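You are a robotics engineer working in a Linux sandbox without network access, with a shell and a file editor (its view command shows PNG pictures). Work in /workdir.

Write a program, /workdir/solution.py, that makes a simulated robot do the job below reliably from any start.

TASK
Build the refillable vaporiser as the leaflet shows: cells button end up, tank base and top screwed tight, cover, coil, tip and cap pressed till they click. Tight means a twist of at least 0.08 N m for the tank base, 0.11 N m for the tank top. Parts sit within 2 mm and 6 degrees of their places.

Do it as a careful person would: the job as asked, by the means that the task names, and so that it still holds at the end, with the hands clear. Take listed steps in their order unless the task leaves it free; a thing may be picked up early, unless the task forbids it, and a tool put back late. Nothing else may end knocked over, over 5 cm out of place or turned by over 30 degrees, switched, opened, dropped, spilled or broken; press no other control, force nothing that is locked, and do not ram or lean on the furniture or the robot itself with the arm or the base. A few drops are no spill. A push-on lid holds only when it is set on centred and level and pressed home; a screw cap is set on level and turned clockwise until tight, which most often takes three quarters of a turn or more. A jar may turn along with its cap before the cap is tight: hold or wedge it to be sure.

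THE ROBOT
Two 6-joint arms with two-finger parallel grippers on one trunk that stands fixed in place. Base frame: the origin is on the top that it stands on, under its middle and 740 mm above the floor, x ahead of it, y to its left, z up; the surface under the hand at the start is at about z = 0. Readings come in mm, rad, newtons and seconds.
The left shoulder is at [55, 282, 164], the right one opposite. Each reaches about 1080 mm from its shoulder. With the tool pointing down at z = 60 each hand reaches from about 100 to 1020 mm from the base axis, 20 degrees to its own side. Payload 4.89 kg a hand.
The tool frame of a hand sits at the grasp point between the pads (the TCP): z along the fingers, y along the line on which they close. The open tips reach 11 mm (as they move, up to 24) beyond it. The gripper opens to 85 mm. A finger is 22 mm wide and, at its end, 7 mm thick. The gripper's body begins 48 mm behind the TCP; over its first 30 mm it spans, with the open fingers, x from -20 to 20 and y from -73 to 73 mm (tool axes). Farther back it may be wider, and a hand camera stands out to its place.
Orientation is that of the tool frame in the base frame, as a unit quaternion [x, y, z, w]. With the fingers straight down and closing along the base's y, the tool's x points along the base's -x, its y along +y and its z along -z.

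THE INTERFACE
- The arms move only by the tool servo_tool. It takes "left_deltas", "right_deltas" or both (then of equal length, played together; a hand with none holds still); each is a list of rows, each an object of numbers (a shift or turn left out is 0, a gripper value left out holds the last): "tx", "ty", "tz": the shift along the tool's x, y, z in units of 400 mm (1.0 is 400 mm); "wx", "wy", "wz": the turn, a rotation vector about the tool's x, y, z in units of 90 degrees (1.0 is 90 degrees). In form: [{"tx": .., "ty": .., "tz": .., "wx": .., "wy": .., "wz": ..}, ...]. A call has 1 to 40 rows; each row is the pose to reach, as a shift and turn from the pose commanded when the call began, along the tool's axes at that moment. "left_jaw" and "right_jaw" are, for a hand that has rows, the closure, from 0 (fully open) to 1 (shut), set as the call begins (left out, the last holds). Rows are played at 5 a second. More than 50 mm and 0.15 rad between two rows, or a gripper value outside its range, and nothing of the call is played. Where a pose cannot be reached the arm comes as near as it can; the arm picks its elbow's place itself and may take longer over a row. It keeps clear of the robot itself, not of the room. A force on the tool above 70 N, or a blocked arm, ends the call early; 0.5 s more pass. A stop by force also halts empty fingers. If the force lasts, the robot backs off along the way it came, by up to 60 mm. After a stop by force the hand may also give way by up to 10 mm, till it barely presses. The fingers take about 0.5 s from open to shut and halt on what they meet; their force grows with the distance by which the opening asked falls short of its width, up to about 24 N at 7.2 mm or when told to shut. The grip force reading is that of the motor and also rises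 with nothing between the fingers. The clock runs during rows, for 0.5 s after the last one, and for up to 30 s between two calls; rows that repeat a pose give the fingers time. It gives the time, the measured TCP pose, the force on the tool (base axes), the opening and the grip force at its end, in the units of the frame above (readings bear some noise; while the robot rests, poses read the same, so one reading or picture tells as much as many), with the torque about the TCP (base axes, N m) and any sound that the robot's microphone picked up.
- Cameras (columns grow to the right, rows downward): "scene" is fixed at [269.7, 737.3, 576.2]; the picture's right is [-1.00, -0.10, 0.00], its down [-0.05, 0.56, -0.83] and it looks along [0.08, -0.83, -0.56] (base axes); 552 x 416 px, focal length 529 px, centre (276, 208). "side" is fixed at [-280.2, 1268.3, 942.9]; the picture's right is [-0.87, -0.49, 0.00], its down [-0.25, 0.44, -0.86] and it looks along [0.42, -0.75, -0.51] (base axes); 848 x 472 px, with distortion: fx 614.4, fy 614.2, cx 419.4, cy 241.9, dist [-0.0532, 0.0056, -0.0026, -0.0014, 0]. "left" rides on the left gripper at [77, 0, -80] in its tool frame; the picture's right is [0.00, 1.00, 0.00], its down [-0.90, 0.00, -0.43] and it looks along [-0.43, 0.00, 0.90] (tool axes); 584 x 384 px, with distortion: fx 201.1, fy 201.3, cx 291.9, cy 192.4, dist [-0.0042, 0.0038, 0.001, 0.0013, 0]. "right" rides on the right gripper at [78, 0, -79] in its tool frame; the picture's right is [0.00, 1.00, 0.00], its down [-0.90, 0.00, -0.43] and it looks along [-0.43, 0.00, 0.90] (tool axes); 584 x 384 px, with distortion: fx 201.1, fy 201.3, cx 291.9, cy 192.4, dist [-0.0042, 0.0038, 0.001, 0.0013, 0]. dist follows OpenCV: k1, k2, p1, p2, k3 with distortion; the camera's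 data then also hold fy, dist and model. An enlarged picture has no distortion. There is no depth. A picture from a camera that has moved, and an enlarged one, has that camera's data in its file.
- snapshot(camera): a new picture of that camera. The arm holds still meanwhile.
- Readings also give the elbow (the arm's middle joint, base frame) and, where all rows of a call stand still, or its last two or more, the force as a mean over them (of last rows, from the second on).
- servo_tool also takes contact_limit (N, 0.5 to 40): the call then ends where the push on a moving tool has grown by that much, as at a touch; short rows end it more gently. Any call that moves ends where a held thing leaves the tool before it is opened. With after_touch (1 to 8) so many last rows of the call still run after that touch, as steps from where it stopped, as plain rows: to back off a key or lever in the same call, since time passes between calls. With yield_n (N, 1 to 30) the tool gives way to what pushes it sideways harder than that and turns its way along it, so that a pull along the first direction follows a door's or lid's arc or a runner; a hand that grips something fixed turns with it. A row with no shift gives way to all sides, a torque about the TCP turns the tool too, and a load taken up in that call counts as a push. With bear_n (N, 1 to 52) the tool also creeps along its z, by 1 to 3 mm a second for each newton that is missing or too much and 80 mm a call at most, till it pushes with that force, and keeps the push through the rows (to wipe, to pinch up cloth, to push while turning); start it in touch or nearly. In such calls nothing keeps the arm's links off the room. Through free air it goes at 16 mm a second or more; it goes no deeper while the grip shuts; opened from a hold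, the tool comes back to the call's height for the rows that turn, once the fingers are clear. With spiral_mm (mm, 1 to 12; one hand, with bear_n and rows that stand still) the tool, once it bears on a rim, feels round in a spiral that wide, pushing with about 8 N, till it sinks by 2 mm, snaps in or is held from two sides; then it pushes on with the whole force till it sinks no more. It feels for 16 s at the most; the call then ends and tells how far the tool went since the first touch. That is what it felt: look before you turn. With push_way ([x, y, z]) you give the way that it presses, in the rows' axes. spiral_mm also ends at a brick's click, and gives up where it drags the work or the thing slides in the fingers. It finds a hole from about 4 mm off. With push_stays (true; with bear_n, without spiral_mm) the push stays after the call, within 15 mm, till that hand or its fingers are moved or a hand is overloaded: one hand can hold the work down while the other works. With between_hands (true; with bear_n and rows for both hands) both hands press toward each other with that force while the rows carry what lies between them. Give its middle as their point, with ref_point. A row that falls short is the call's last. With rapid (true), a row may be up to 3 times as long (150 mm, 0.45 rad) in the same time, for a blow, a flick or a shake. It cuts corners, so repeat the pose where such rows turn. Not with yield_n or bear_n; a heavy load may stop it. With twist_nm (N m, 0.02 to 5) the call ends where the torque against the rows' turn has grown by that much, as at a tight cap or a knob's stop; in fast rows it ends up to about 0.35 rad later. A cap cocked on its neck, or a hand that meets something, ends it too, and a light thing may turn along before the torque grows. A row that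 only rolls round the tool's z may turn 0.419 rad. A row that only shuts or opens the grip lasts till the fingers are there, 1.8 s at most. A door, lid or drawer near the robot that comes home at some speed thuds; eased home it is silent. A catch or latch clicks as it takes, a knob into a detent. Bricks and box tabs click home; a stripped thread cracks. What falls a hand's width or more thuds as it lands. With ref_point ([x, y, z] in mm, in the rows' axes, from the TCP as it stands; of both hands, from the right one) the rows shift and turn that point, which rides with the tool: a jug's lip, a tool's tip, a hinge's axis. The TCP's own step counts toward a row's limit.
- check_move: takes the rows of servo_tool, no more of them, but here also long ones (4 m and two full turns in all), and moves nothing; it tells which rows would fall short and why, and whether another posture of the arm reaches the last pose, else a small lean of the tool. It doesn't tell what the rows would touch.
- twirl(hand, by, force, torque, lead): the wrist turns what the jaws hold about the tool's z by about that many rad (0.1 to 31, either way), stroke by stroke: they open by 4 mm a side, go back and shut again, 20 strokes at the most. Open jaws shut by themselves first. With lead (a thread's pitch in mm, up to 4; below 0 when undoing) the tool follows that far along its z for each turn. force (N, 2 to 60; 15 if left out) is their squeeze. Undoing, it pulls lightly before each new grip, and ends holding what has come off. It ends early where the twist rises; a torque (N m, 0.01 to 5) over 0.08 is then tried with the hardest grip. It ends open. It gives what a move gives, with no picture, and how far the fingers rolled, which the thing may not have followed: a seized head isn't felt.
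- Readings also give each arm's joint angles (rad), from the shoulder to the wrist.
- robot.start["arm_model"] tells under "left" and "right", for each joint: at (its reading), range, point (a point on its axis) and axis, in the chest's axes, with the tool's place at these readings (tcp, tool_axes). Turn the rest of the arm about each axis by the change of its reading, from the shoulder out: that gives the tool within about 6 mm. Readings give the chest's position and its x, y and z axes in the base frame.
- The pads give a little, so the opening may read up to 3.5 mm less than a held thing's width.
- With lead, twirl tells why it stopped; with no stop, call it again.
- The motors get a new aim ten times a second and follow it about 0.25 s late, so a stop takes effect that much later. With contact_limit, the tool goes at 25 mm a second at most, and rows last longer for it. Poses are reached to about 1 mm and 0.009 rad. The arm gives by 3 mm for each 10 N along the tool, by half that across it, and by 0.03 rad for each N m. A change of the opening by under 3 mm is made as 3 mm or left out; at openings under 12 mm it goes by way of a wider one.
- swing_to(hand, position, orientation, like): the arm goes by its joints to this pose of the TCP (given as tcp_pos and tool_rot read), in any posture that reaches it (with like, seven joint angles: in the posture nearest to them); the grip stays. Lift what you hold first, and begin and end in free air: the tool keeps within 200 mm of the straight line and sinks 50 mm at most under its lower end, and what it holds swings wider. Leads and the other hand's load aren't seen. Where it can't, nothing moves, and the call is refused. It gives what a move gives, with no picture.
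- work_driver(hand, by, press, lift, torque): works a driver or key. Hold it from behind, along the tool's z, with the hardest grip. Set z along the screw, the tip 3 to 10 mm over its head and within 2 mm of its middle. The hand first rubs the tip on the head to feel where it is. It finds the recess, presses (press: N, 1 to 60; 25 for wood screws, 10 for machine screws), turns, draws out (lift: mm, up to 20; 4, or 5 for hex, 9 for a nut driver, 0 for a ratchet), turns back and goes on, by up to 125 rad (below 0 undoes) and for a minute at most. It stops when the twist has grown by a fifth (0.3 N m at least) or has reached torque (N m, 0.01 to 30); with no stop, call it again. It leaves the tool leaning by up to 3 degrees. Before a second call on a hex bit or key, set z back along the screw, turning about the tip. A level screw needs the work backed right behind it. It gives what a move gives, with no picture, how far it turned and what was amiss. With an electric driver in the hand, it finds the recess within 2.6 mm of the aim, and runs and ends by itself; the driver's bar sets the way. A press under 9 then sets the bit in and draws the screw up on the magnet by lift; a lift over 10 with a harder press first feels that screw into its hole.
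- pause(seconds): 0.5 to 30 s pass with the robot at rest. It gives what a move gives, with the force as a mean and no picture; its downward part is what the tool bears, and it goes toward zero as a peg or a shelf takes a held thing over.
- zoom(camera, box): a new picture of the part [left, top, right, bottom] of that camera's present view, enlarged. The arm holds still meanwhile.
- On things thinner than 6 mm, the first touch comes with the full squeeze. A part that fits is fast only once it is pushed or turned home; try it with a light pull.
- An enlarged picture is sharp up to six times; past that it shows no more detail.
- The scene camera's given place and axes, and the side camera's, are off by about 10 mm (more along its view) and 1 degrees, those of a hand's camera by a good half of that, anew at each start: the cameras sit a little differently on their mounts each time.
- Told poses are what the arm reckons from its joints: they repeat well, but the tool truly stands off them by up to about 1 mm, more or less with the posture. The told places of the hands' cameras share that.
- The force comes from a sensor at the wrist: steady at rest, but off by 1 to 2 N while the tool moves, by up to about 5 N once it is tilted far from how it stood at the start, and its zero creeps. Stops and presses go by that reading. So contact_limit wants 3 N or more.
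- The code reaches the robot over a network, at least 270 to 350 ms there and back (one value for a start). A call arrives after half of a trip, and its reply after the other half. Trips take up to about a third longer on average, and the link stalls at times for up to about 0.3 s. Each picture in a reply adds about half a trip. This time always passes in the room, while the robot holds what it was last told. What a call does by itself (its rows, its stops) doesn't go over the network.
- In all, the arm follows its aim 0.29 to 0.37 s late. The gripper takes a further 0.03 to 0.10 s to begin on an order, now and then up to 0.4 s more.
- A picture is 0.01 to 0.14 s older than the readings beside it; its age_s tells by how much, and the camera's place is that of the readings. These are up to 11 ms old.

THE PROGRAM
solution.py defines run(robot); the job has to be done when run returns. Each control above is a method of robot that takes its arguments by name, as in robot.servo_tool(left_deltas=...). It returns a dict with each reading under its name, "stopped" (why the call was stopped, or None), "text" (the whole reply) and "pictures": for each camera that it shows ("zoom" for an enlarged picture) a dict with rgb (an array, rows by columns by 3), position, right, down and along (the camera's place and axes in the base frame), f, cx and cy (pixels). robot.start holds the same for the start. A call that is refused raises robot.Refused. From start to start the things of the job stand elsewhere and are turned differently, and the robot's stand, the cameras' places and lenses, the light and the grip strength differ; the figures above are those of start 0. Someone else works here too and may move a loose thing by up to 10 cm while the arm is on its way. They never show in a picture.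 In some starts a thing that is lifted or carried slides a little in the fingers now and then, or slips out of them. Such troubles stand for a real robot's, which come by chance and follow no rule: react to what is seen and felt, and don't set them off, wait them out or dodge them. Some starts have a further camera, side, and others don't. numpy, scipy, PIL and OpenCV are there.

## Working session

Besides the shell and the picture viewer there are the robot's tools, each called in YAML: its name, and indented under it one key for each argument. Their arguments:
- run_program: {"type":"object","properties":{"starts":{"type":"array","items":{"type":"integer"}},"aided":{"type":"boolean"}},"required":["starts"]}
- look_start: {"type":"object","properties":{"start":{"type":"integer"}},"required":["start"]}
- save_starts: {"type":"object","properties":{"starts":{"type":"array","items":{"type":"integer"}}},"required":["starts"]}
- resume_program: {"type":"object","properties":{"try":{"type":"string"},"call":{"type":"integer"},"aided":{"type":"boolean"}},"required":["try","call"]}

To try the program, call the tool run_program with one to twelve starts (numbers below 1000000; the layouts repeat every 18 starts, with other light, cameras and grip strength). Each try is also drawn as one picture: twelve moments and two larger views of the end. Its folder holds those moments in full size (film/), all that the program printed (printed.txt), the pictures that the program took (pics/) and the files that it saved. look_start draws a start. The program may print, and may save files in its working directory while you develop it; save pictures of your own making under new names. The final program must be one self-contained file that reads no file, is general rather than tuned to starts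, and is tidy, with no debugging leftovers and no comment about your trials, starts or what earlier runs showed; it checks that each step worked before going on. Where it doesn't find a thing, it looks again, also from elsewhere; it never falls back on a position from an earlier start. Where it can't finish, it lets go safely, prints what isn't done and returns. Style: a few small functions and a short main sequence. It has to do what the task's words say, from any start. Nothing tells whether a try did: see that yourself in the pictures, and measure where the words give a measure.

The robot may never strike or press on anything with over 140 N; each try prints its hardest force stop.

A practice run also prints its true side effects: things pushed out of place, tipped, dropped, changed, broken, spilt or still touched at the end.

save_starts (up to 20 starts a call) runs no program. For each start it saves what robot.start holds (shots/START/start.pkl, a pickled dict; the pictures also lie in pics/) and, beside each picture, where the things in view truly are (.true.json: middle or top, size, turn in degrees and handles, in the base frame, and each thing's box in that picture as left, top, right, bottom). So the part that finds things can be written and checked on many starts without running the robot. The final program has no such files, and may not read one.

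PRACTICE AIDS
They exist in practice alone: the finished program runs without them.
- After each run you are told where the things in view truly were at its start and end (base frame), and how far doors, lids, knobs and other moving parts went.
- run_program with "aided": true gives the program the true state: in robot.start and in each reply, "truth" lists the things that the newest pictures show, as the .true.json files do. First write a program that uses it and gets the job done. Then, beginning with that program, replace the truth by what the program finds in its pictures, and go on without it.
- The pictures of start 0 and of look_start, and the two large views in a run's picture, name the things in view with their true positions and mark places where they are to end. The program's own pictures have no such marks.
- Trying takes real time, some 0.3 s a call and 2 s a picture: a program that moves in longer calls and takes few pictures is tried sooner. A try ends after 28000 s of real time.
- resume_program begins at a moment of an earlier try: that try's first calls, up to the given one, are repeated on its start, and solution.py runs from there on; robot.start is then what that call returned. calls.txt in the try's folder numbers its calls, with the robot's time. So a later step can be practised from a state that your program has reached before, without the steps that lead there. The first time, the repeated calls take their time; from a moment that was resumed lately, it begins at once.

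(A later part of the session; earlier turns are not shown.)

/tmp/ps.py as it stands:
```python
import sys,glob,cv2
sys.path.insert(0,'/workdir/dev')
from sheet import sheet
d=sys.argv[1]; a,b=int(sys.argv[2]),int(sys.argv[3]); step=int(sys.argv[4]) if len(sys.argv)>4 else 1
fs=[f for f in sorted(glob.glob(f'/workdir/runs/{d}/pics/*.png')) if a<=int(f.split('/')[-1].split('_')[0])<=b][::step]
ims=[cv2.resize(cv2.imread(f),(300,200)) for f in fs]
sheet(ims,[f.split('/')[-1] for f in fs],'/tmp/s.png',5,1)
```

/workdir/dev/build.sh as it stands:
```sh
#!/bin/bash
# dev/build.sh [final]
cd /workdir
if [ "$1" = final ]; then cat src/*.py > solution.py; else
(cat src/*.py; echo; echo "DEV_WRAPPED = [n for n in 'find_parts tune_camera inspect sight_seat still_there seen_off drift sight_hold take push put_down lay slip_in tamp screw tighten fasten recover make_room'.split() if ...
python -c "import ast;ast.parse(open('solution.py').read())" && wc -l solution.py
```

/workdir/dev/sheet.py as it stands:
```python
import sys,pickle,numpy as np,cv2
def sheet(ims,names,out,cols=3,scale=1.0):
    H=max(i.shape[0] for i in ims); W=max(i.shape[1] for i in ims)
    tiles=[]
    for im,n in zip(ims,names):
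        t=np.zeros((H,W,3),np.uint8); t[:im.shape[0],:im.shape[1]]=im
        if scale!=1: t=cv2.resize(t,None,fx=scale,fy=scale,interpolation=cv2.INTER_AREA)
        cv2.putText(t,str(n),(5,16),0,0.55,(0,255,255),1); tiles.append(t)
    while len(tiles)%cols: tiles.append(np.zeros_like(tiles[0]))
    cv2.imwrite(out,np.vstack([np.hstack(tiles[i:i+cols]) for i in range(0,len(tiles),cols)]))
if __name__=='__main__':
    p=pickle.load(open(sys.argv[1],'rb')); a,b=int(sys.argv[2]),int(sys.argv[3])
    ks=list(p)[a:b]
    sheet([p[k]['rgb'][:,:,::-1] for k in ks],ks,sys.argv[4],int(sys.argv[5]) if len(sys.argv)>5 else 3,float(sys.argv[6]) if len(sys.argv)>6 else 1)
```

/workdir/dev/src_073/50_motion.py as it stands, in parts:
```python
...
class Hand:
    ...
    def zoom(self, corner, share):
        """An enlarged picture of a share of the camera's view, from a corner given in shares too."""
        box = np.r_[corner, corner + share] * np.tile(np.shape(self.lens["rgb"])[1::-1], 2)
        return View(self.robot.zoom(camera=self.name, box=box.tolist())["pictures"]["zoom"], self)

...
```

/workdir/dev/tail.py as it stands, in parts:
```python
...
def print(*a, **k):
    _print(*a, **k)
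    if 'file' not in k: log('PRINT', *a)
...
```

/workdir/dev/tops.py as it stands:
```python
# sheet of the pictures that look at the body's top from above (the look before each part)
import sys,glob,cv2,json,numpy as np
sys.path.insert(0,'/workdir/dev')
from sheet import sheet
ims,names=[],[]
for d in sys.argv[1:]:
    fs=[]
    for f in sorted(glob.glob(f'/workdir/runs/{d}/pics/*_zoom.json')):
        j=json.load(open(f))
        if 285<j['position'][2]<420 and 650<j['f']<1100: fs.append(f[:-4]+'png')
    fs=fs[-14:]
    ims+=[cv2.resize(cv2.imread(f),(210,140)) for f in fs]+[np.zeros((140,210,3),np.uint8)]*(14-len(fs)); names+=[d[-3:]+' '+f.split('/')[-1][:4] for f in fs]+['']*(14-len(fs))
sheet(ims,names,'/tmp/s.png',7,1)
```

run_program:
  starts: [186,187,188,189,190,191,192,193]

```text
start 186: the program ran to its end; ended at 1569 s after 759 calls; force stops 0; side effects: none; picture: runs/074_start186/film.png
truly, at the start (base frame, mm): vaporiser body middle [375.0, -109.0, 38.0], turned 126.0 degrees; battery cell middle [392.0, 53.0, 33.0], turned -155.0 degrees; battery cell middle [247.0, 39.0, 33.0], turned 138.0 degrees; air ring middle [284.0, -179.0, 17.0], turned -90.0 degrees; seal ring middle [284.0, -231.0, 16.0], turned -90.0 degrees; tank tube middle [257.0, 114.0, 13.0], turned -103.0 degrees; cell cover middle [169.0, 149.0, 8.0], turned 77.0 degrees; tank base middle [75.0, -222.0, 15.0], turned -87.0 degrees; heating coil middle [209.0, -139.0, 6.0], turned -84.0 degrees; tank top middle [351.0, 4.0, 12.0], turned 111.0 degrees; drip tip middle [212.0, -99.0, 8.0], turned -180.0 degrees; dust cap middle [166.0, -228.0, 7.0], turned 143.0 degrees; leaflet middle [555.0, 71.0, 133.0], turned -94.0 degrees; dosing plunger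 middle [334.0, 306.0, 63.0], turned -90.0 degrees; dosing plunger middle [334.0, 350.0, 63.0], turned -90.0 degrees; dosing plunger middle [334.0, 394.0, 63.0], turned -90.0 degrees
truly, at the end (base frame, mm): vaporiser body middle [465.0, -240.0, 38.0], turned 120.0 degrees; battery cell middle [467.0, -244.0, 39.0], turned -120.0 degrees; battery cell middle [479.0, -264.0, 39.0], turned -162.0 degrees; air ring middle [452.0, -218.0, 89.0], turned -61.0 degrees; seal ring middle [452.0, -218.0, 95.0], turned -55.0 degrees; tank tube middle [452.0, -218.0, 110.0], turned -71.0 degrees; cell cover middle [473.0, -254.0, 68.0], turned 120.0 degrees; tank base middle [452.0, -218.0, 87.0], turned 6.0 degrees; heating coil middle [452.0, -218.0, 106.0], turned 5.0 degrees; tank top middle [452.0, -218.0, 123.0], turned 132.0 degrees; drip tip middle [452.0, -218.0, 140.0], turned 99.0 degrees; dust cap middle [452.0, -218.0, 147.0], turned -141.0 degrees; leaflet middle [555.0, 71.0, 133.0], turned -94.0 degrees
Setback: the fingers missed the body
Setback: the coil has moved
Setback: the left arm fell short: stopped in row 20 (left hand): the held thing left the tool; the commanded pose is now the measured one
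Setback: the left arm fell short: stopped in row 23 (left hand): the held thing left the tool; the commanded pose is now the measured one
The vaporiser is built.

start 187: the program ran to its end; ended at 1445 s after 664 calls; force stops 0; side effects: none; picture: runs/074_start187/film.png
truly, at the start (base frame, mm): vaporiser body middle [160.0, 22.0, 38.0], turned 24.0 degrees; battery cell middle [388.0, 10.0, 33.0], turned -75.0 degrees; battery cell middle [214.0, 97.0, 33.0], turned 111.0 degrees; air ring middle [284.0, -229.0, 17.0], turned -90.0 degrees; seal ring middle [284.0, -281.0, 16.0], turned -90.0 degrees; tank tube middle [269.0, 62.0, 13.0], turned -67.0 degrees; cell cover middle [346.0, -57.0, 8.0], turned 32.0 degrees; tank base middle [254.0, -2.0, 15.0], turned -172.0 degrees; heating coil middle [151.0, -379.0, 6.0], turned 56.0 degrees; tank top middle [236.0, -152.0, 12.0], turned -179.0 degrees; drip tip middle [166.0, -191.0, 8.0], turned -119.0 degrees; dust cap middle [270.0, -455.0, 7.0], turned 74.0 degrees; leaflet middle [555.0, -7.0, 133.0], turned -83.0 degrees; dosing plunger middle [334.0, 256.0, 63.0], turned -90.0 degrees; dosing plunger middle [334.0, 300.0, 63.0], turned -90.0 degrees
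truly, at the end (base frame, mm): vaporiser body middle [166.0, 27.0, 38.0], turned 19.0 degrees; battery cell middle [139.0, 19.0, 39.0], turned -72.0 degrees; battery cell middle [161.0, 26.0, 39.0], turned 102.0 degrees; air ring middle [190.0, 36.0, 89.0], turned -129.0 degrees; seal ring middle [190.0, 36.0, 95.0], turned -130.0 degrees; tank tube middle [190.0, 35.0, 110.0], turned -93.0 degrees; cell cover middle [150.0, 22.0, 68.0], turned 19.0 degrees; tank base middle [190.0, 36.0, 87.0], turned -167.0 degrees; tank top middle [190.0, 36.0, 123.0], turned -155.0 degrees; drip tip middle [190.0, 36.0, 140.0], turned -159.0 degrees; dust cap middle [190.0, 36.0, 147.0], turned 1.0 degrees; dosing plunger middle [334.0, 256.0, 63.0], turned -90.0 degrees; thumb nut middle [244.0, 265.0, 9.0], turned -90.0 degrees; dosing plunger middle [334.0, 300.0, 63.0], turned -90.0 degrees; dosing plunger middle [334.0, 344.0, 63.0], turned -90.0 degrees; leaflet middle [555.0, -7.0, 133.0], turned -83.0 degrees
Setback: the coil has moved
Setback: the seal ring is not home
The vaporiser is built.

start 188: the program ran to its end; ended at 1632 s after 795 calls; force stops 0; side effects: none; picture: runs/074_start188/film.png
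truly, at the start (base frame, mm): vaporiser body middle [186.0, 156.0, 38.0], turned 126.0 degrees; battery cell middle [338.0, 213.0, 33.0], turned -79.0 degrees; battery cell middle [98.0, 59.0, 33.0], turned 161.0 degrees; air ring middle [234.0, -79.0, 17.0], turned -90.0 degrees; seal ring middle [234.0, -131.0, 16.0], turned -90.0 degrees; tank tube middle [247.0, 336.0, 13.0], turned 142.0 degrees; cell cover middle [189.0, 36.0, 8.0], turned -138.0 degrees; tank base middle [148.0, -43.0, 15.0], turned -57.0 degrees; heating coil middle [48.0, 114.0, 6.0], turned -63.0 degrees; tank top middle [126.0, -107.0, 12.0], turned 49.0 degrees; drip tip middle [198.0, -214.0, 8.0], turned -9.0 degrees; dust cap middle [424.0, -186.0, 7.0], turned 96.0 degrees; leaflet middle [508.0, 87.0, 133.0], turned -95.0 degrees; dosing plunger middle [284.0, 406.0, 63.0], turned -90.0 degrees; dosing plunger middle [284.0, 450.0, 63.0], turned -90.0 degrees; dosing plunger middle [284.0, 494.0, 63.0], turned -90.0 degrees
truly, at the end (base frame, mm): vaporiser body middle [189.0, 156.0, 38.0], turned 128.0 degrees; battery cell middle [192.0, 153.0, 39.0], turned -56.0 degrees; battery cell middle [206.0, 134.0, 39.0], turned -151.0 degrees; air ring middle [173.0, 176.0, 89.0], turned -66.0 degrees; seal ring middle [173.0, 176.0, 95.0], turned -19.0 degrees; tank tube middle [173.0, 176.0, 110.0], turned 143.0 degrees; cell cover middle [199.0, 144.0, 68.0], turned -52.0 degrees; tank base middle [173.0, 176.0, 87.0], turned -34.0 degrees; heating coil middle [173.0, 176.0, 106.0], turned -33.0 degrees; tank top middle [173.0, 176.0, 123.0], turned 62.0 degrees; drip tip middle [173.0, 176.0, 140.0], turned -172.0 degrees; dust cap middle [173.0, 176.0, 147.0], turned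 57.0 degrees; dosing plunger middle [284.0, 406.0, 63.0], turned -90.0 degrees; thumb nut middle [194.0, 415.0, 9.0], turned -90.0 degrees; dosing plunger middle [284.0, 450.0, 63.0], turned -90.0 degrees; leaflet middle [508.0, 87.0, 133.0], turned -95.0 degrees
Setback: the drip tip has moved
Setback: the left arm fell short: stopped in row 6 (left hand): the held thing left the tool; the commanded pose is now the measured one
Setback: the left arm fell short: stopped in row 24 (left hand): the held thing left the tool; the commanded pose is now the measured one
The vaporiser is built.

start 189: the program ran to its end; ended at 1505 s after 679 calls; force stops 0; side effects: none; picture: runs/074_start189/film.png
truly, at the start (base frame, mm): vaporiser body middle [25.0, -204.0, 38.0], turned 71.0 degrees; battery cell middle [286.0, 327.0, 9.0], turned 179.0 degrees; battery cell middle [238.0, 39.0, 33.0], turned -85.0 degrees; air ring middle [234.0, -79.0, 17.0], turned -90.0 degrees; seal ring middle [234.0, -131.0, 16.0], turned -90.0 degrees; tank tube middle [122.0, 98.0, 13.0], turned 102.0 degrees; cell cover middle [11.0, 197.0, 8.0], turned -30.0 degrees; tank base middle [119.0, -231.0, 15.0], turned -51.0 degrees; heating coil middle [222.0, -221.0, 6.0], turned 61.0 degrees; tank top middle [298.0, 57.0, 12.0], turned -154.0 degrees; drip tip middle [188.0, -114.0, 8.0], turned -32.0 degrees; dust cap middle [137.0, -164.0, 7.0], turned 20.0 degrees; leaflet middle [517.0, 8.0, 133.0], turned -93.0 degrees
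truly, at the end (base frame, mm): vaporiser body middle [27.0, -205.0, 38.0], turned 72.0 degrees; battery cell middle [26.0, -210.0, 39.0], turned 12.0 degrees; battery cell middle [18.0, -232.0, 39.0], turned -57.0 degrees; air ring middle [35.0, -181.0, 89.0], turned -108.0 degrees; seal ring middle [35.0, -181.0, 95.0], turned -52.0 degrees; tank tube middle [35.0, -181.0, 110.0], turned 83.0 degrees; cell cover middle [22.0, -221.0, 68.0], turned 72.0 degrees; tank base middle [35.0, -181.0, 87.0], turned -84.0 degrees; heating coil middle [35.0, -181.0, 106.0], turned 18.0 degrees; tank top middle [35.0, -181.0, 123.0], turned -165.0 degrees; drip tip middle [35.0, -181.0, 140.0], turned 41.0 degrees; dust cap middle [35.0, -181.0, 147.0], turned 45.0 degrees
Setback: the first cell has moved
The vaporiser is built.

start 190: the program ran to its end; ended at 1479 s after 715 calls; force stops 0; side effects: none; picture: runs/074_start190/film.png
truly, at the start (base frame, mm): vaporiser body middle [338.0, 322.0, 38.0], turned 129.0 degrees; battery cell middle [258.0, 316.0, 33.0], turned -73.0 degrees; battery cell middle [180.0, -54.0, 33.0], turned -34.0 degrees; air ring middle [234.0, -79.0, 17.0], turned -90.0 degrees; seal ring middle [234.0, -131.0, 16.0], turned -90.0 degrees; tank tube middle [220.0, -234.0, 13.0], turned 144.0 degrees; cell cover middle [266.0, 126.0, 8.0], turned -10.0 degrees; tank base middle [178.0, -113.0, 15.0], turned 6.0 degrees; heating coil middle [129.0, 104.0, 6.0], turned 47.0 degrees; tank top middle [203.0, 66.0, 12.0], turned -27.0 degrees; drip tip middle [198.0, 137.0, 8.0], turned -26.0 degrees; dust cap middle [156.0, 13.0, 7.0], turned 139.0 degrees; leaflet middle [513.0, 90.0, 133.0], turned -84.0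 degrees; leaflet middle [508.0, 665.0, 133.0], turned -90.0 degrees; dosing plunger middle [284.0, 494.0, 63.0], turned -90.0 degrees; dosing plunger middle [284.0, 450.0, 63.0], turned -90.0 degrees
truly, at the end (base frame, mm): vaporiser body middle [330.0, 320.0, 38.0], turned 122.0 degrees; battery cell middle [332.0, 316.0, 39.0], turned -24.0 degrees; battery cell middle [345.0, 296.0, 39.0], turned 90.0 degrees; air ring middle [316.0, 341.0, 89.0], turned -27.0 degrees; seal ring middle [316.0, 342.0, 95.0], turned 81.0 degrees; tank tube middle [316.0, 341.0, 110.0], turned -64.0 degrees; cell cover middle [339.0, 306.0, 68.0], turned 123.0 degrees; tank base middle [316.0, 341.0, 87.0], turned 21.0 degrees; heating coil middle [316.0, 341.0, 106.0], turned 59.0 degrees; tank top middle [316.0, 341.0, 123.0], turned 96.0 degrees; drip tip middle [316.0, 341.0, 140.0], turned -59.0 degrees; dust cap middle [316.0, 341.0, 147.0], turned -174.0 degrees; dosing plunger middle [284.0, 406.0, 63.0], turned -90.0 degrees; dosing plunger middle [284.0, 450.0, 63.0], turned -90.0 degrees; dosing plunger middle [284.0, 494.0, 63.0], turned -90.0 degrees; thumb nut middle [194.0, 415.0, 9.0], turned -90.0 degrees
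Setback: the tank base is not where it was seen
The vaporiser is built.

start 191: the program ran to its end; ended at 2001 s after 938 calls; force stops 0; side effects: none; picture: runs/074_start191/film.png
truly, at the start (base frame, mm): vaporiser body middle [183.0, 63.0, 38.0], turned -155.0 degrees; battery cell middle [475.0, 158.0, 33.0], turned -156.0 degrees; battery cell middle [459.0, 108.0, 33.0], turned -117.0 degrees; air ring middle [334.0, -179.0, 17.0], turned -90.0 degrees; seal ring middle [334.0, -231.0, 16.0], turned -90.0 degrees; tank tube middle [445.0, -7.0, 13.0], turned 102.0 degrees; cell cover middle [190.0, -90.0, 8.0], turned -138.0 degrees; tank base middle [402.0, -94.0, 15.0], turned 103.0 degrees; heating coil middle [447.0, -71.0, 6.0], turned -135.0 degrees; tank top middle [259.0, -333.0, 12.0], turned -19.0 degrees; drip tip middle [486.0, -146.0, 8.0], turned -17.0 degrees; dust cap middle [277.0, -215.0, 7.0], turned 57.0 degrees; leaflet middle [617.0, 16.0, 133.0], turned -90.0 degrees; dosing plunger middle [384.0, 306.0, 63.0], turned -90.0 degrees; dosing plunger middle [384.0, 350.0, 63.0], turned -90.0 degrees
truly, at the end (base frame, mm): vaporiser body middle [188.0, 51.0, 38.0], turned -170.0 degrees; battery cell middle [215.0, 56.0, 39.0], turned 153.0 degrees; battery cell middle [192.0, 52.0, 39.0], turned -137.0 degrees; air ring middle [163.0, 47.0, 89.0], turned -158.0 degrees; seal ring middle [163.0, 47.0, 95.0], turned -144.0 degrees; tank tube middle [163.0, 47.0, 110.0], turned 96.0 degrees; cell cover middle [204.0, 54.0, 68.0], turned -170.0 degrees; tank base middle [162.0, 47.0, 87.0], turned 81.0 degrees; heating coil middle [162.0, 47.0, 106.0], turned 73.0 degrees; tank top middle [162.0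, 47.0, 123.0], turned 164.0 degrees; drip tip middle [162.0, 47.0, 140.0], turned -2.0 degrees; dust cap middle [162.0, 47.0, 147.0], turned 23.0 degrees; thumb nut middle [294.0, 315.0, 9.0], turned -90.0 degrees; dosing plunger middle [384.0, 306.0, 63.0], turned -90.0 degrees; dosing plunger middle [384.0, 350.0, 63.0], turned -90.0 degrees; dosing plunger middle [384.0, 394.0, 63.0], turned -90.0 degrees
Setback: the coil has moved
Setback: the left arm fell short: stopped in row 11 (left hand): the held thing left the tool; the commanded pose is now the measured one
Setback: the left arm fell short: stopped in row 6 (left hand): the held thing left the tool; the commanded pose is now the measured one
The vaporiser is built.

start 192: the program ran to its end; ended at 1089 s after 522 calls; force stops 0; side effects: none; picture: runs/074_start192/film.png
truly, at the start (base frame, mm): vaporiser body middle [277.0, 17.0, 38.0], turned 28.0 degrees; battery cell middle [230.0, 151.0, 33.0], turned -22.0 degrees; battery cell middle [165.0, -83.0, 33.0], turned 99.0 degrees; air ring middle [234.0, -179.0, 17.0], turned -90.0 degrees; seal ring middle [234.0, -231.0, 16.0], turned -90.0 degrees; tank tube middle [100.0, -102.0, 13.0], turned -90.0 degrees; cell cover middle [102.0, 106.0, 8.0], turned 52.0 degrees; tank base middle [291.0, -87.0, 15.0], turned 62.0 degrees; heating coil middle [158.0, -291.0, 6.0], turned -56.0 degrees; tank top middle [83.0, -189.0, 12.0], turned -52.0 degrees; drip tip middle [139.0, -181.0, 8.0], turned -85.0 degrees; dust cap middle [-29.0, -207.0, 7.0], turned -95.0 degrees; leaflet middle [505.0, 13.0, 133.0], turned -97.0 degrees; dosing plunger middle [284.0, 306.0, 63.0], turned -90.0 degrees; dosing plunger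 middle [284.0, 350.0, 63.0], turned -90.0 degrees
truly, at the end (base frame, mm): vaporiser body middle [280.0, 18.0, 38.0], turned 21.0 degrees; battery cell middle [254.0, 8.0, 39.0], turned -16.0 degrees; battery cell middle [276.0, 17.0, 39.0], turned 119.0 degrees; air ring middle [304.0, 28.0, 89.0], turned 21.0 degrees; seal ring middle [304.0, 27.0, 95.0], turned -52.0 degrees; tank tube middle [304.0, 27.0, 110.0], turned -24.0 degrees; cell cover middle [265.0, 13.0, 68.0], turned -159.0 degrees; tank base middle [304.0, 27.0, 87.0], turned 98.0 degrees; heating coil middle [304.0, 27.0, 106.0], turned -89.0 degrees; tank top middle [304.0, 27.0, 123.0], turned -27.0 degrees; drip tip middle [304.0, 27.0, 140.0], turned -161.0 degrees; dust cap middle [304.0, 27.0, 147.0], turned -89.0 degrees; leaflet middle [505.0, 13.0, 133.0], turned -97.0 degrees; dosing plunger middle [284.0, 306.0, 63.0], turned -90.0 degrees; dosing plunger middle [284.0, 350.0, 63.0], turned -90.0 degrees; thumb nut middle [194.0, 315.0, 9.0], turned -90.0 degrees
The vaporiser is built.

start 193: the program ran to its end; ended at 1653 s after 762 calls; force stops 0; side effects: none; picture: runs/074_start193/film.png
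truly, at the start (base frame, mm): vaporiser body middle [146.0, 162.0, 38.0], turned -122.0 degrees; battery cell middle [324.0, 183.0, 33.0], turned -22.0 degrees; battery cell middle [230.0, 37.0, 33.0], turned 166.0 degrees; air ring middle [234.0, -129.0, 17.0], turned -90.0 degrees; seal ring middle [234.0, -181.0, 16.0], turned -90.0 degrees; tank tube middle [67.0, -92.0, 13.0], turned -34.0 degrees; cell cover middle [341.0, 278.0, 8.0], turned -141.0 degrees; tank base middle [144.0, -321.0, 15.0], turned -63.0 degrees; heating coil middle [206.0, -48.0, 6.0], turned -129.0 degrees; tank top middle [284.0, -45.0, 12.0], turned -86.0 degrees; drip tip middle [173.0, 44.0, 8.0], turned 41.0 degrees; dust cap middle [131.0, 57.0, 7.0], turned -89.0 degrees; leaflet middle [505.0, 41.0, 133.0], turned -90.0 degrees; leaflet middle [508.0, 615.0, 133.0], turned -90.0 degrees; dosing plunger middle [284.0, 400.0, 63.0], turned -90.0 degrees; dosing plunger middle [284.0, 444.0, 63.0], turned -90.0 degrees
truly, at the end (base frame, mm): vaporiser body middle [155.0, 151.0, 38.0], turned -141.0 degrees; battery cell middle [159.0, 153.0, 39.0], turned -13.0 degrees; battery cell middle [177.0, 168.0, 39.0], turned 174.0 degrees; air ring middle [136.0, 135.0, 89.0], turned -129.0 degrees; seal ring middle [135.0, 135.0, 95.0], turned -78.0 degrees; tank tube middle [136.0, 135.0, 110.0], turned 92.0 degrees; cell cover middle [168.0, 161.0, 68.0], turned -142.0 degrees; tank base middle [136.0, 135.0, 87.0], turned 117.0 degrees; heating coil middle [136.0, 135.0, 106.0], turned -76.0 degrees; tank top middle [136.0, 135.0, 123.0], turned -66.0 degrees; drip tip middle [136.0, 135.0, 140.0], turned 72.0 degrees; dust cap middle [136.0, 135.0, 147.0], turned -5.0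 degrees; dosing plunger middle [284.0, 356.0, 63.0], turned -90.0 degrees; thumb nut middle [194.0, 365.0, 9.0], turned -90.0 degrees; dosing plunger middle [284.0, 400.0, 63.0], turned -90.0 degrees; dosing plunger middle [284.0, 444.0, 63.0], turned -90.0 degrees
Setback: the left arm fell short: stopped in row 5 (left hand): the held thing left the tool; the commanded pose is now the measured one
The vaporiser is built.
```

```bash
cd /workdir; python dev/tops.py 074_start187 074_start191; cp /tmp/s.png /tmp/s1.png; python /tmp/ps.py 074_start186 50 130
```

```text
(no output)
```

View /tmp/s1.png

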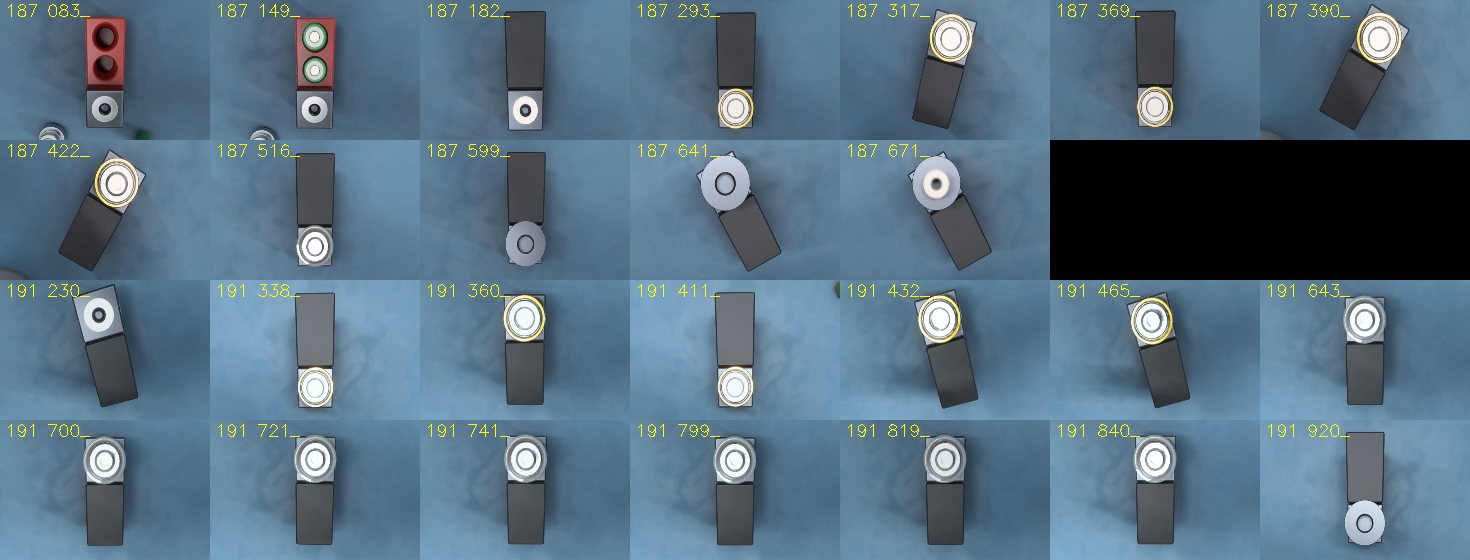

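View /tmp/s.png

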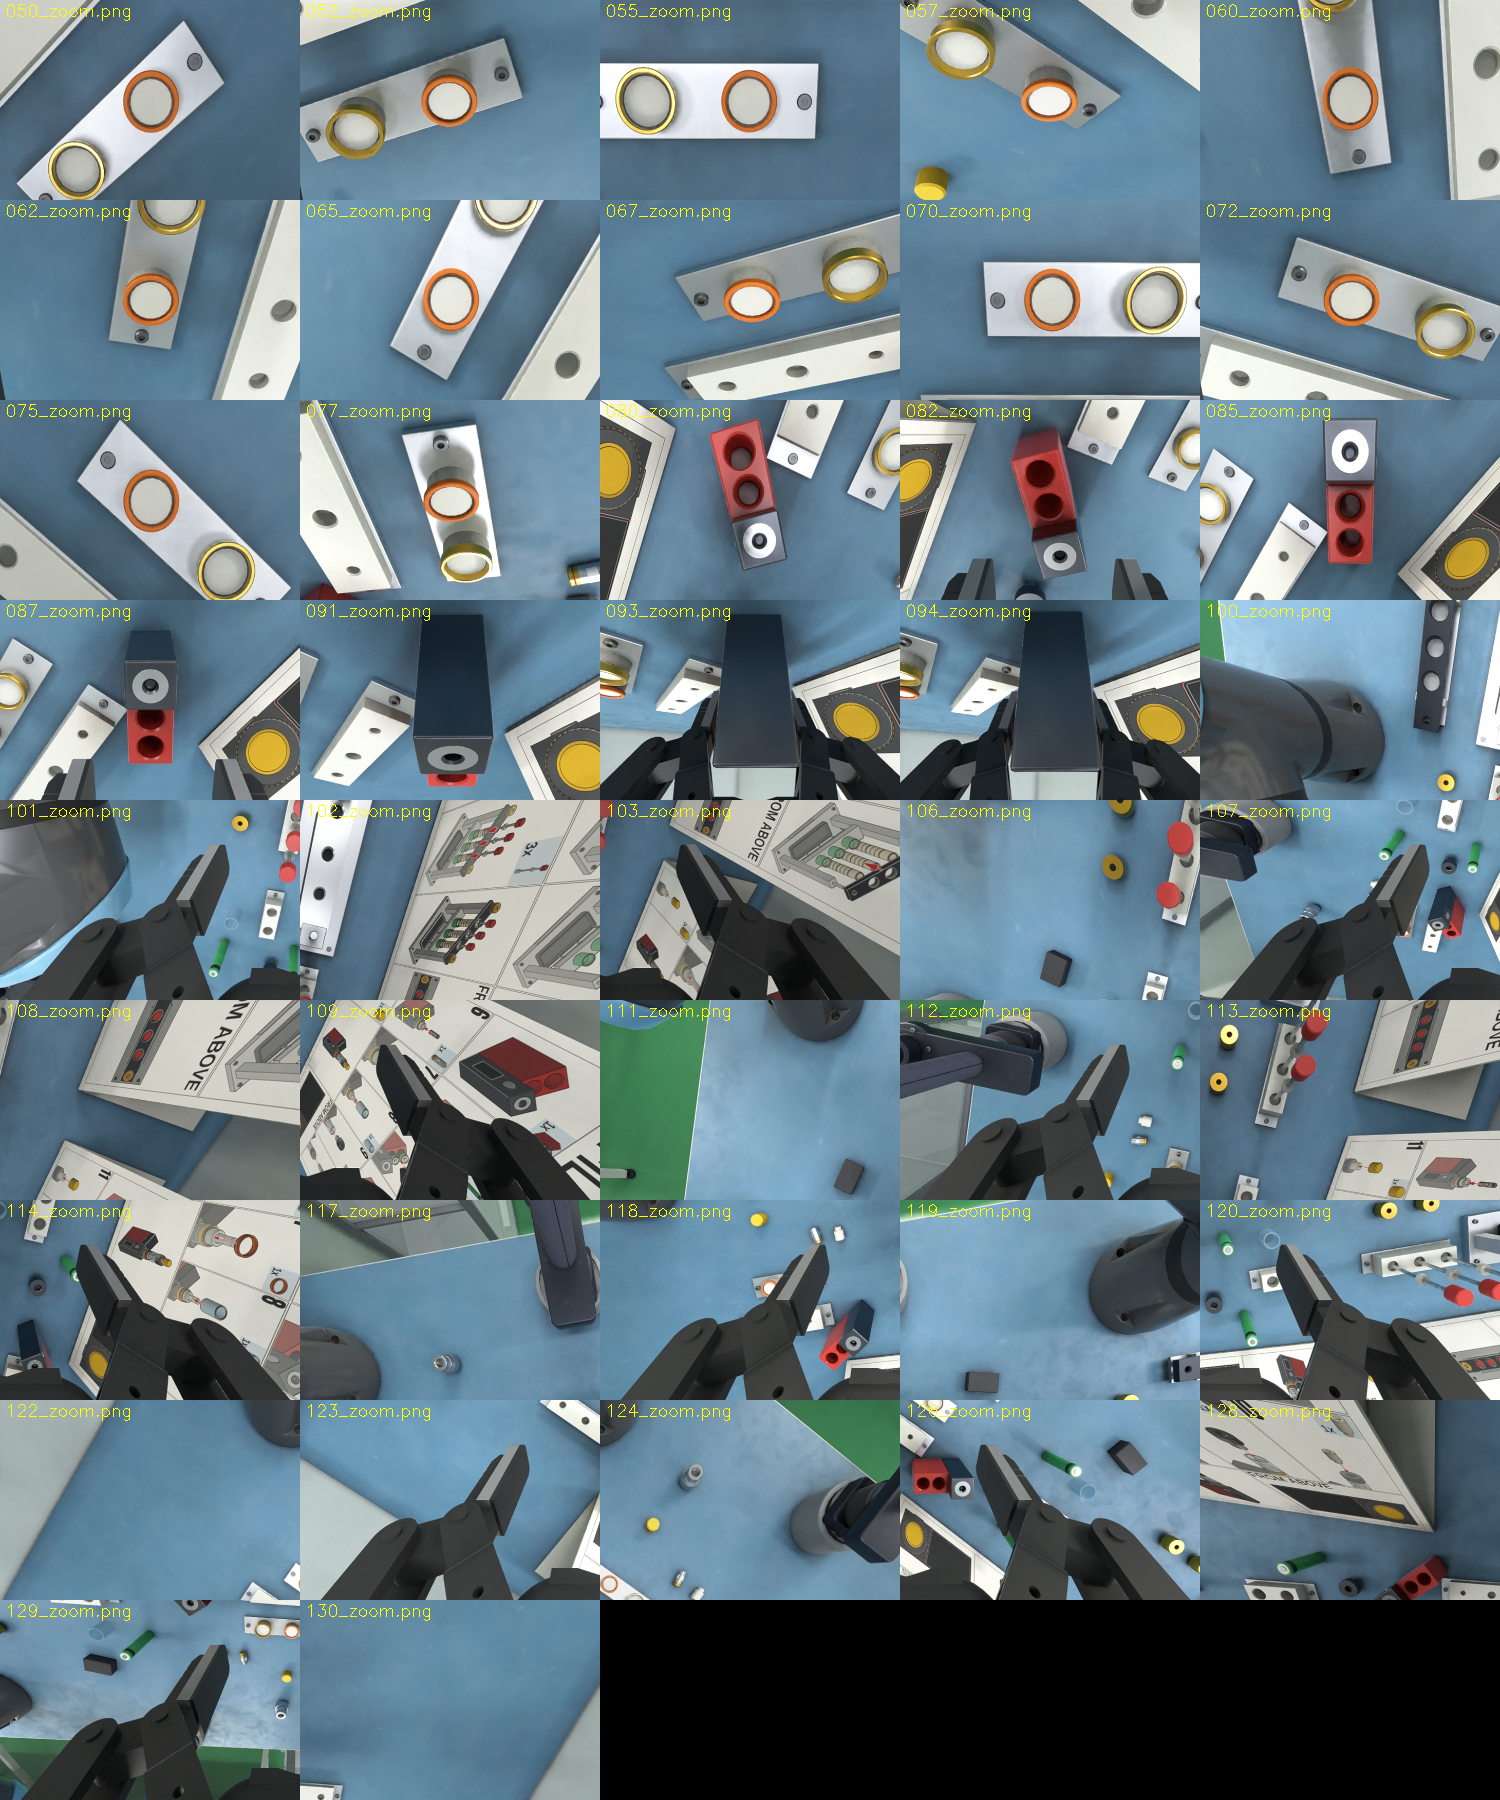

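```bash
cd /workdir; python /tmp/ps.py 074_start187 400 480; sed -n 66,90p runs/074_start186/calls.txt | tr '\n' ';'; cp solution.py dev/final_074.py; cat > solution.py <<'E'
def run(robot):
    print({k: v for k, v in robot.start.items() if k.startswith('left') and 'joint' not in k}, robot.start.get('stopped'))
    print([t for t in robot.start.get('truth', []) if 'body' in t['name']])
    r = robot.snapshot(camera='left'); r = robot.zoom(camera='scene', box=[100, 100, 450, 400])
    print([t for t in r.get('truth', []) if 'body' in t['name']])
E
```

```text
66 130.1 s servo_tool;67 130.4 s zoom;68 140.3 s servo_tool;69 140.7 s zoom;70 143.0 s servo_tool;71 143.3 s zoom;72 145.4 s check_move;73 149.5 s servo_tool;74 149.8 s zoom;75 153.8 s servo_tool;76 154.2 s zoom;77 154.8 s zoom;78 156.6 s servo_tool;79 157.9 s servo_tool;80 159.7 s servo_tool;81 164.7 s servo_tool;82 165.0 s zoom;83 165.5 s zoom;84 166.0 s zoom;85 166.5 s zoom;86 169.1 s servo_tool;87 169.4 s zoom;88 169.9 s zoom;89 170.4 s zoom;90 170.9 s zoom;
```

View /tmp/s.png

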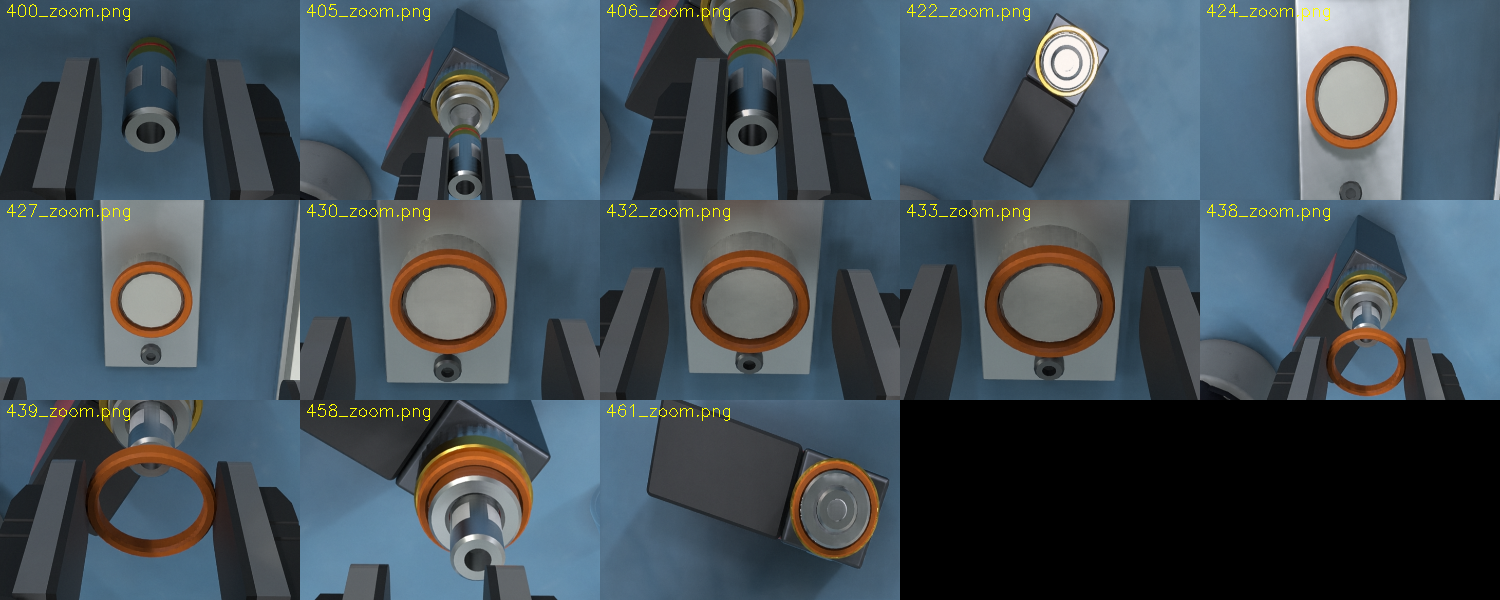

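resume_program:
  try: "074_start186"
  call: 78
  aided: true

```text
start 186: the program ran to its end; ended at 158 s after 2 calls; force stops 0; side effects: w body is still touched; picture: runs/075_start186/film.png
truly, at the start (base frame, mm): vaporiser body middle [375.0, -109.0, 38.0], turned 126.0 degrees; battery cell middle [392.0, 53.0, 33.0], turned -155.0 degrees; battery cell middle [247.0, 39.0, 33.0], turned 138.0 degrees; air ring middle [284.0, -179.0, 17.0], turned -90.0 degrees; seal ring middle [284.0, -231.0, 16.0], turned -90.0 degrees; tank tube middle [257.0, 114.0, 13.0], turned -103.0 degrees; cell cover middle [169.0, 149.0, 8.0], turned 77.0 degrees; tank base middle [75.0, -222.0, 15.0], turned -87.0 degrees; heating coil middle [209.0, -139.0, 6.0], turned -84.0 degrees; tank top middle [351.0, 4.0, 12.0], turned 111.0 degrees; drip tip middle [212.0, -99.0, 8.0], turned -180.0 degrees; dust cap middle [166.0, -228.0, 7.0], turned 143.0 degrees; leaflet middle [555.0, 71.0, 133.0], turned -94.0 degrees; dosing plunger middle [334.0, 306.0, 63.0], turned -90.0 degrees; dosing plunger middle [334.0, 350.0, 63.0], turned -90.0 degrees; dosing plunger middle [334.0, 394.0, 63.0], turned -90.0 degrees
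truly, at the end (base frame, mm): vaporiser body middle [375.0, -109.0, 38.0], turned 126.0 degrees; battery cell middle [392.0, 53.0, 33.0], turned -155.0 degrees; battery cell middle [247.0, 39.0, 33.0], turned 138.0 degrees; air ring middle [284.0, -179.0, 17.0], turned -90.0 degrees; seal ring middle [284.0, -231.0, 16.0], turned -90.0 degrees; tank tube middle [257.0, 114.0, 13.0], turned -103.0 degrees; cell cover middle [169.0, 149.0, 8.0], turned 77.0 degrees; tank base middle [75.0, -222.0, 15.0], turned -87.0 degrees; heating coil middle [209.0, -139.0, 6.0], turned -84.0 degrees; tank top middle [351.0, 4.0, 12.0], turned 111.0 degrees; drip tip middle [212.0, -99.0, 8.0], turned -180.0 degrees; dust cap middle [166.0, -228.0, 7.0], turned 143.0 degrees; leaflet middle [555.0, 71.0, 133.0], turned -94.0 degrees; dosing plunger middle [334.0, 306.0, 63.0], turned -90.0 degrees; thumb nut middle [244.0, 315.0, 9.0], turned -90.0 degrees
{'left_tcp_pos': [376.1, -111.2, 52.0], 'left_tool_rot': [0.435, 0.849, -0.138, 0.268], 'left_contact_force': [2.2, 2.1, 1.2], 'left_mean force': [1.96, 2.5, 0.18], 'left_torque': [-0.18, 0.34, -0.19], 'left_gripper_width': 38.3, 'left_gripper_force': 32.4, 'left_elbow': [195.9, 276.9, 541.0]} None
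[{'name': 'vaporiser body', 'centre': [375.0, -109.0, 38.0], 'size': [84.0, 32.0, 76.0], 'yaw': 126.0, 'tilt': 0, 'foot_top_z': [0.0, 76.0]}]
[{'name': 'vaporiser body', 'centre': [375.0, -109.0, 38.0], 'size': [84.0, 32.0, 76.0], 'yaw': 126.0, 'tilt': 0, 'foot_top_z': [0.0, 76.0]}]
```

```bash
cd /workdir; dev/build.sh final; cmp solution.py dev/final_074.py; python /tmp/ps.py 074_start191 698 860 2
```

```text
1911 solution.py
```

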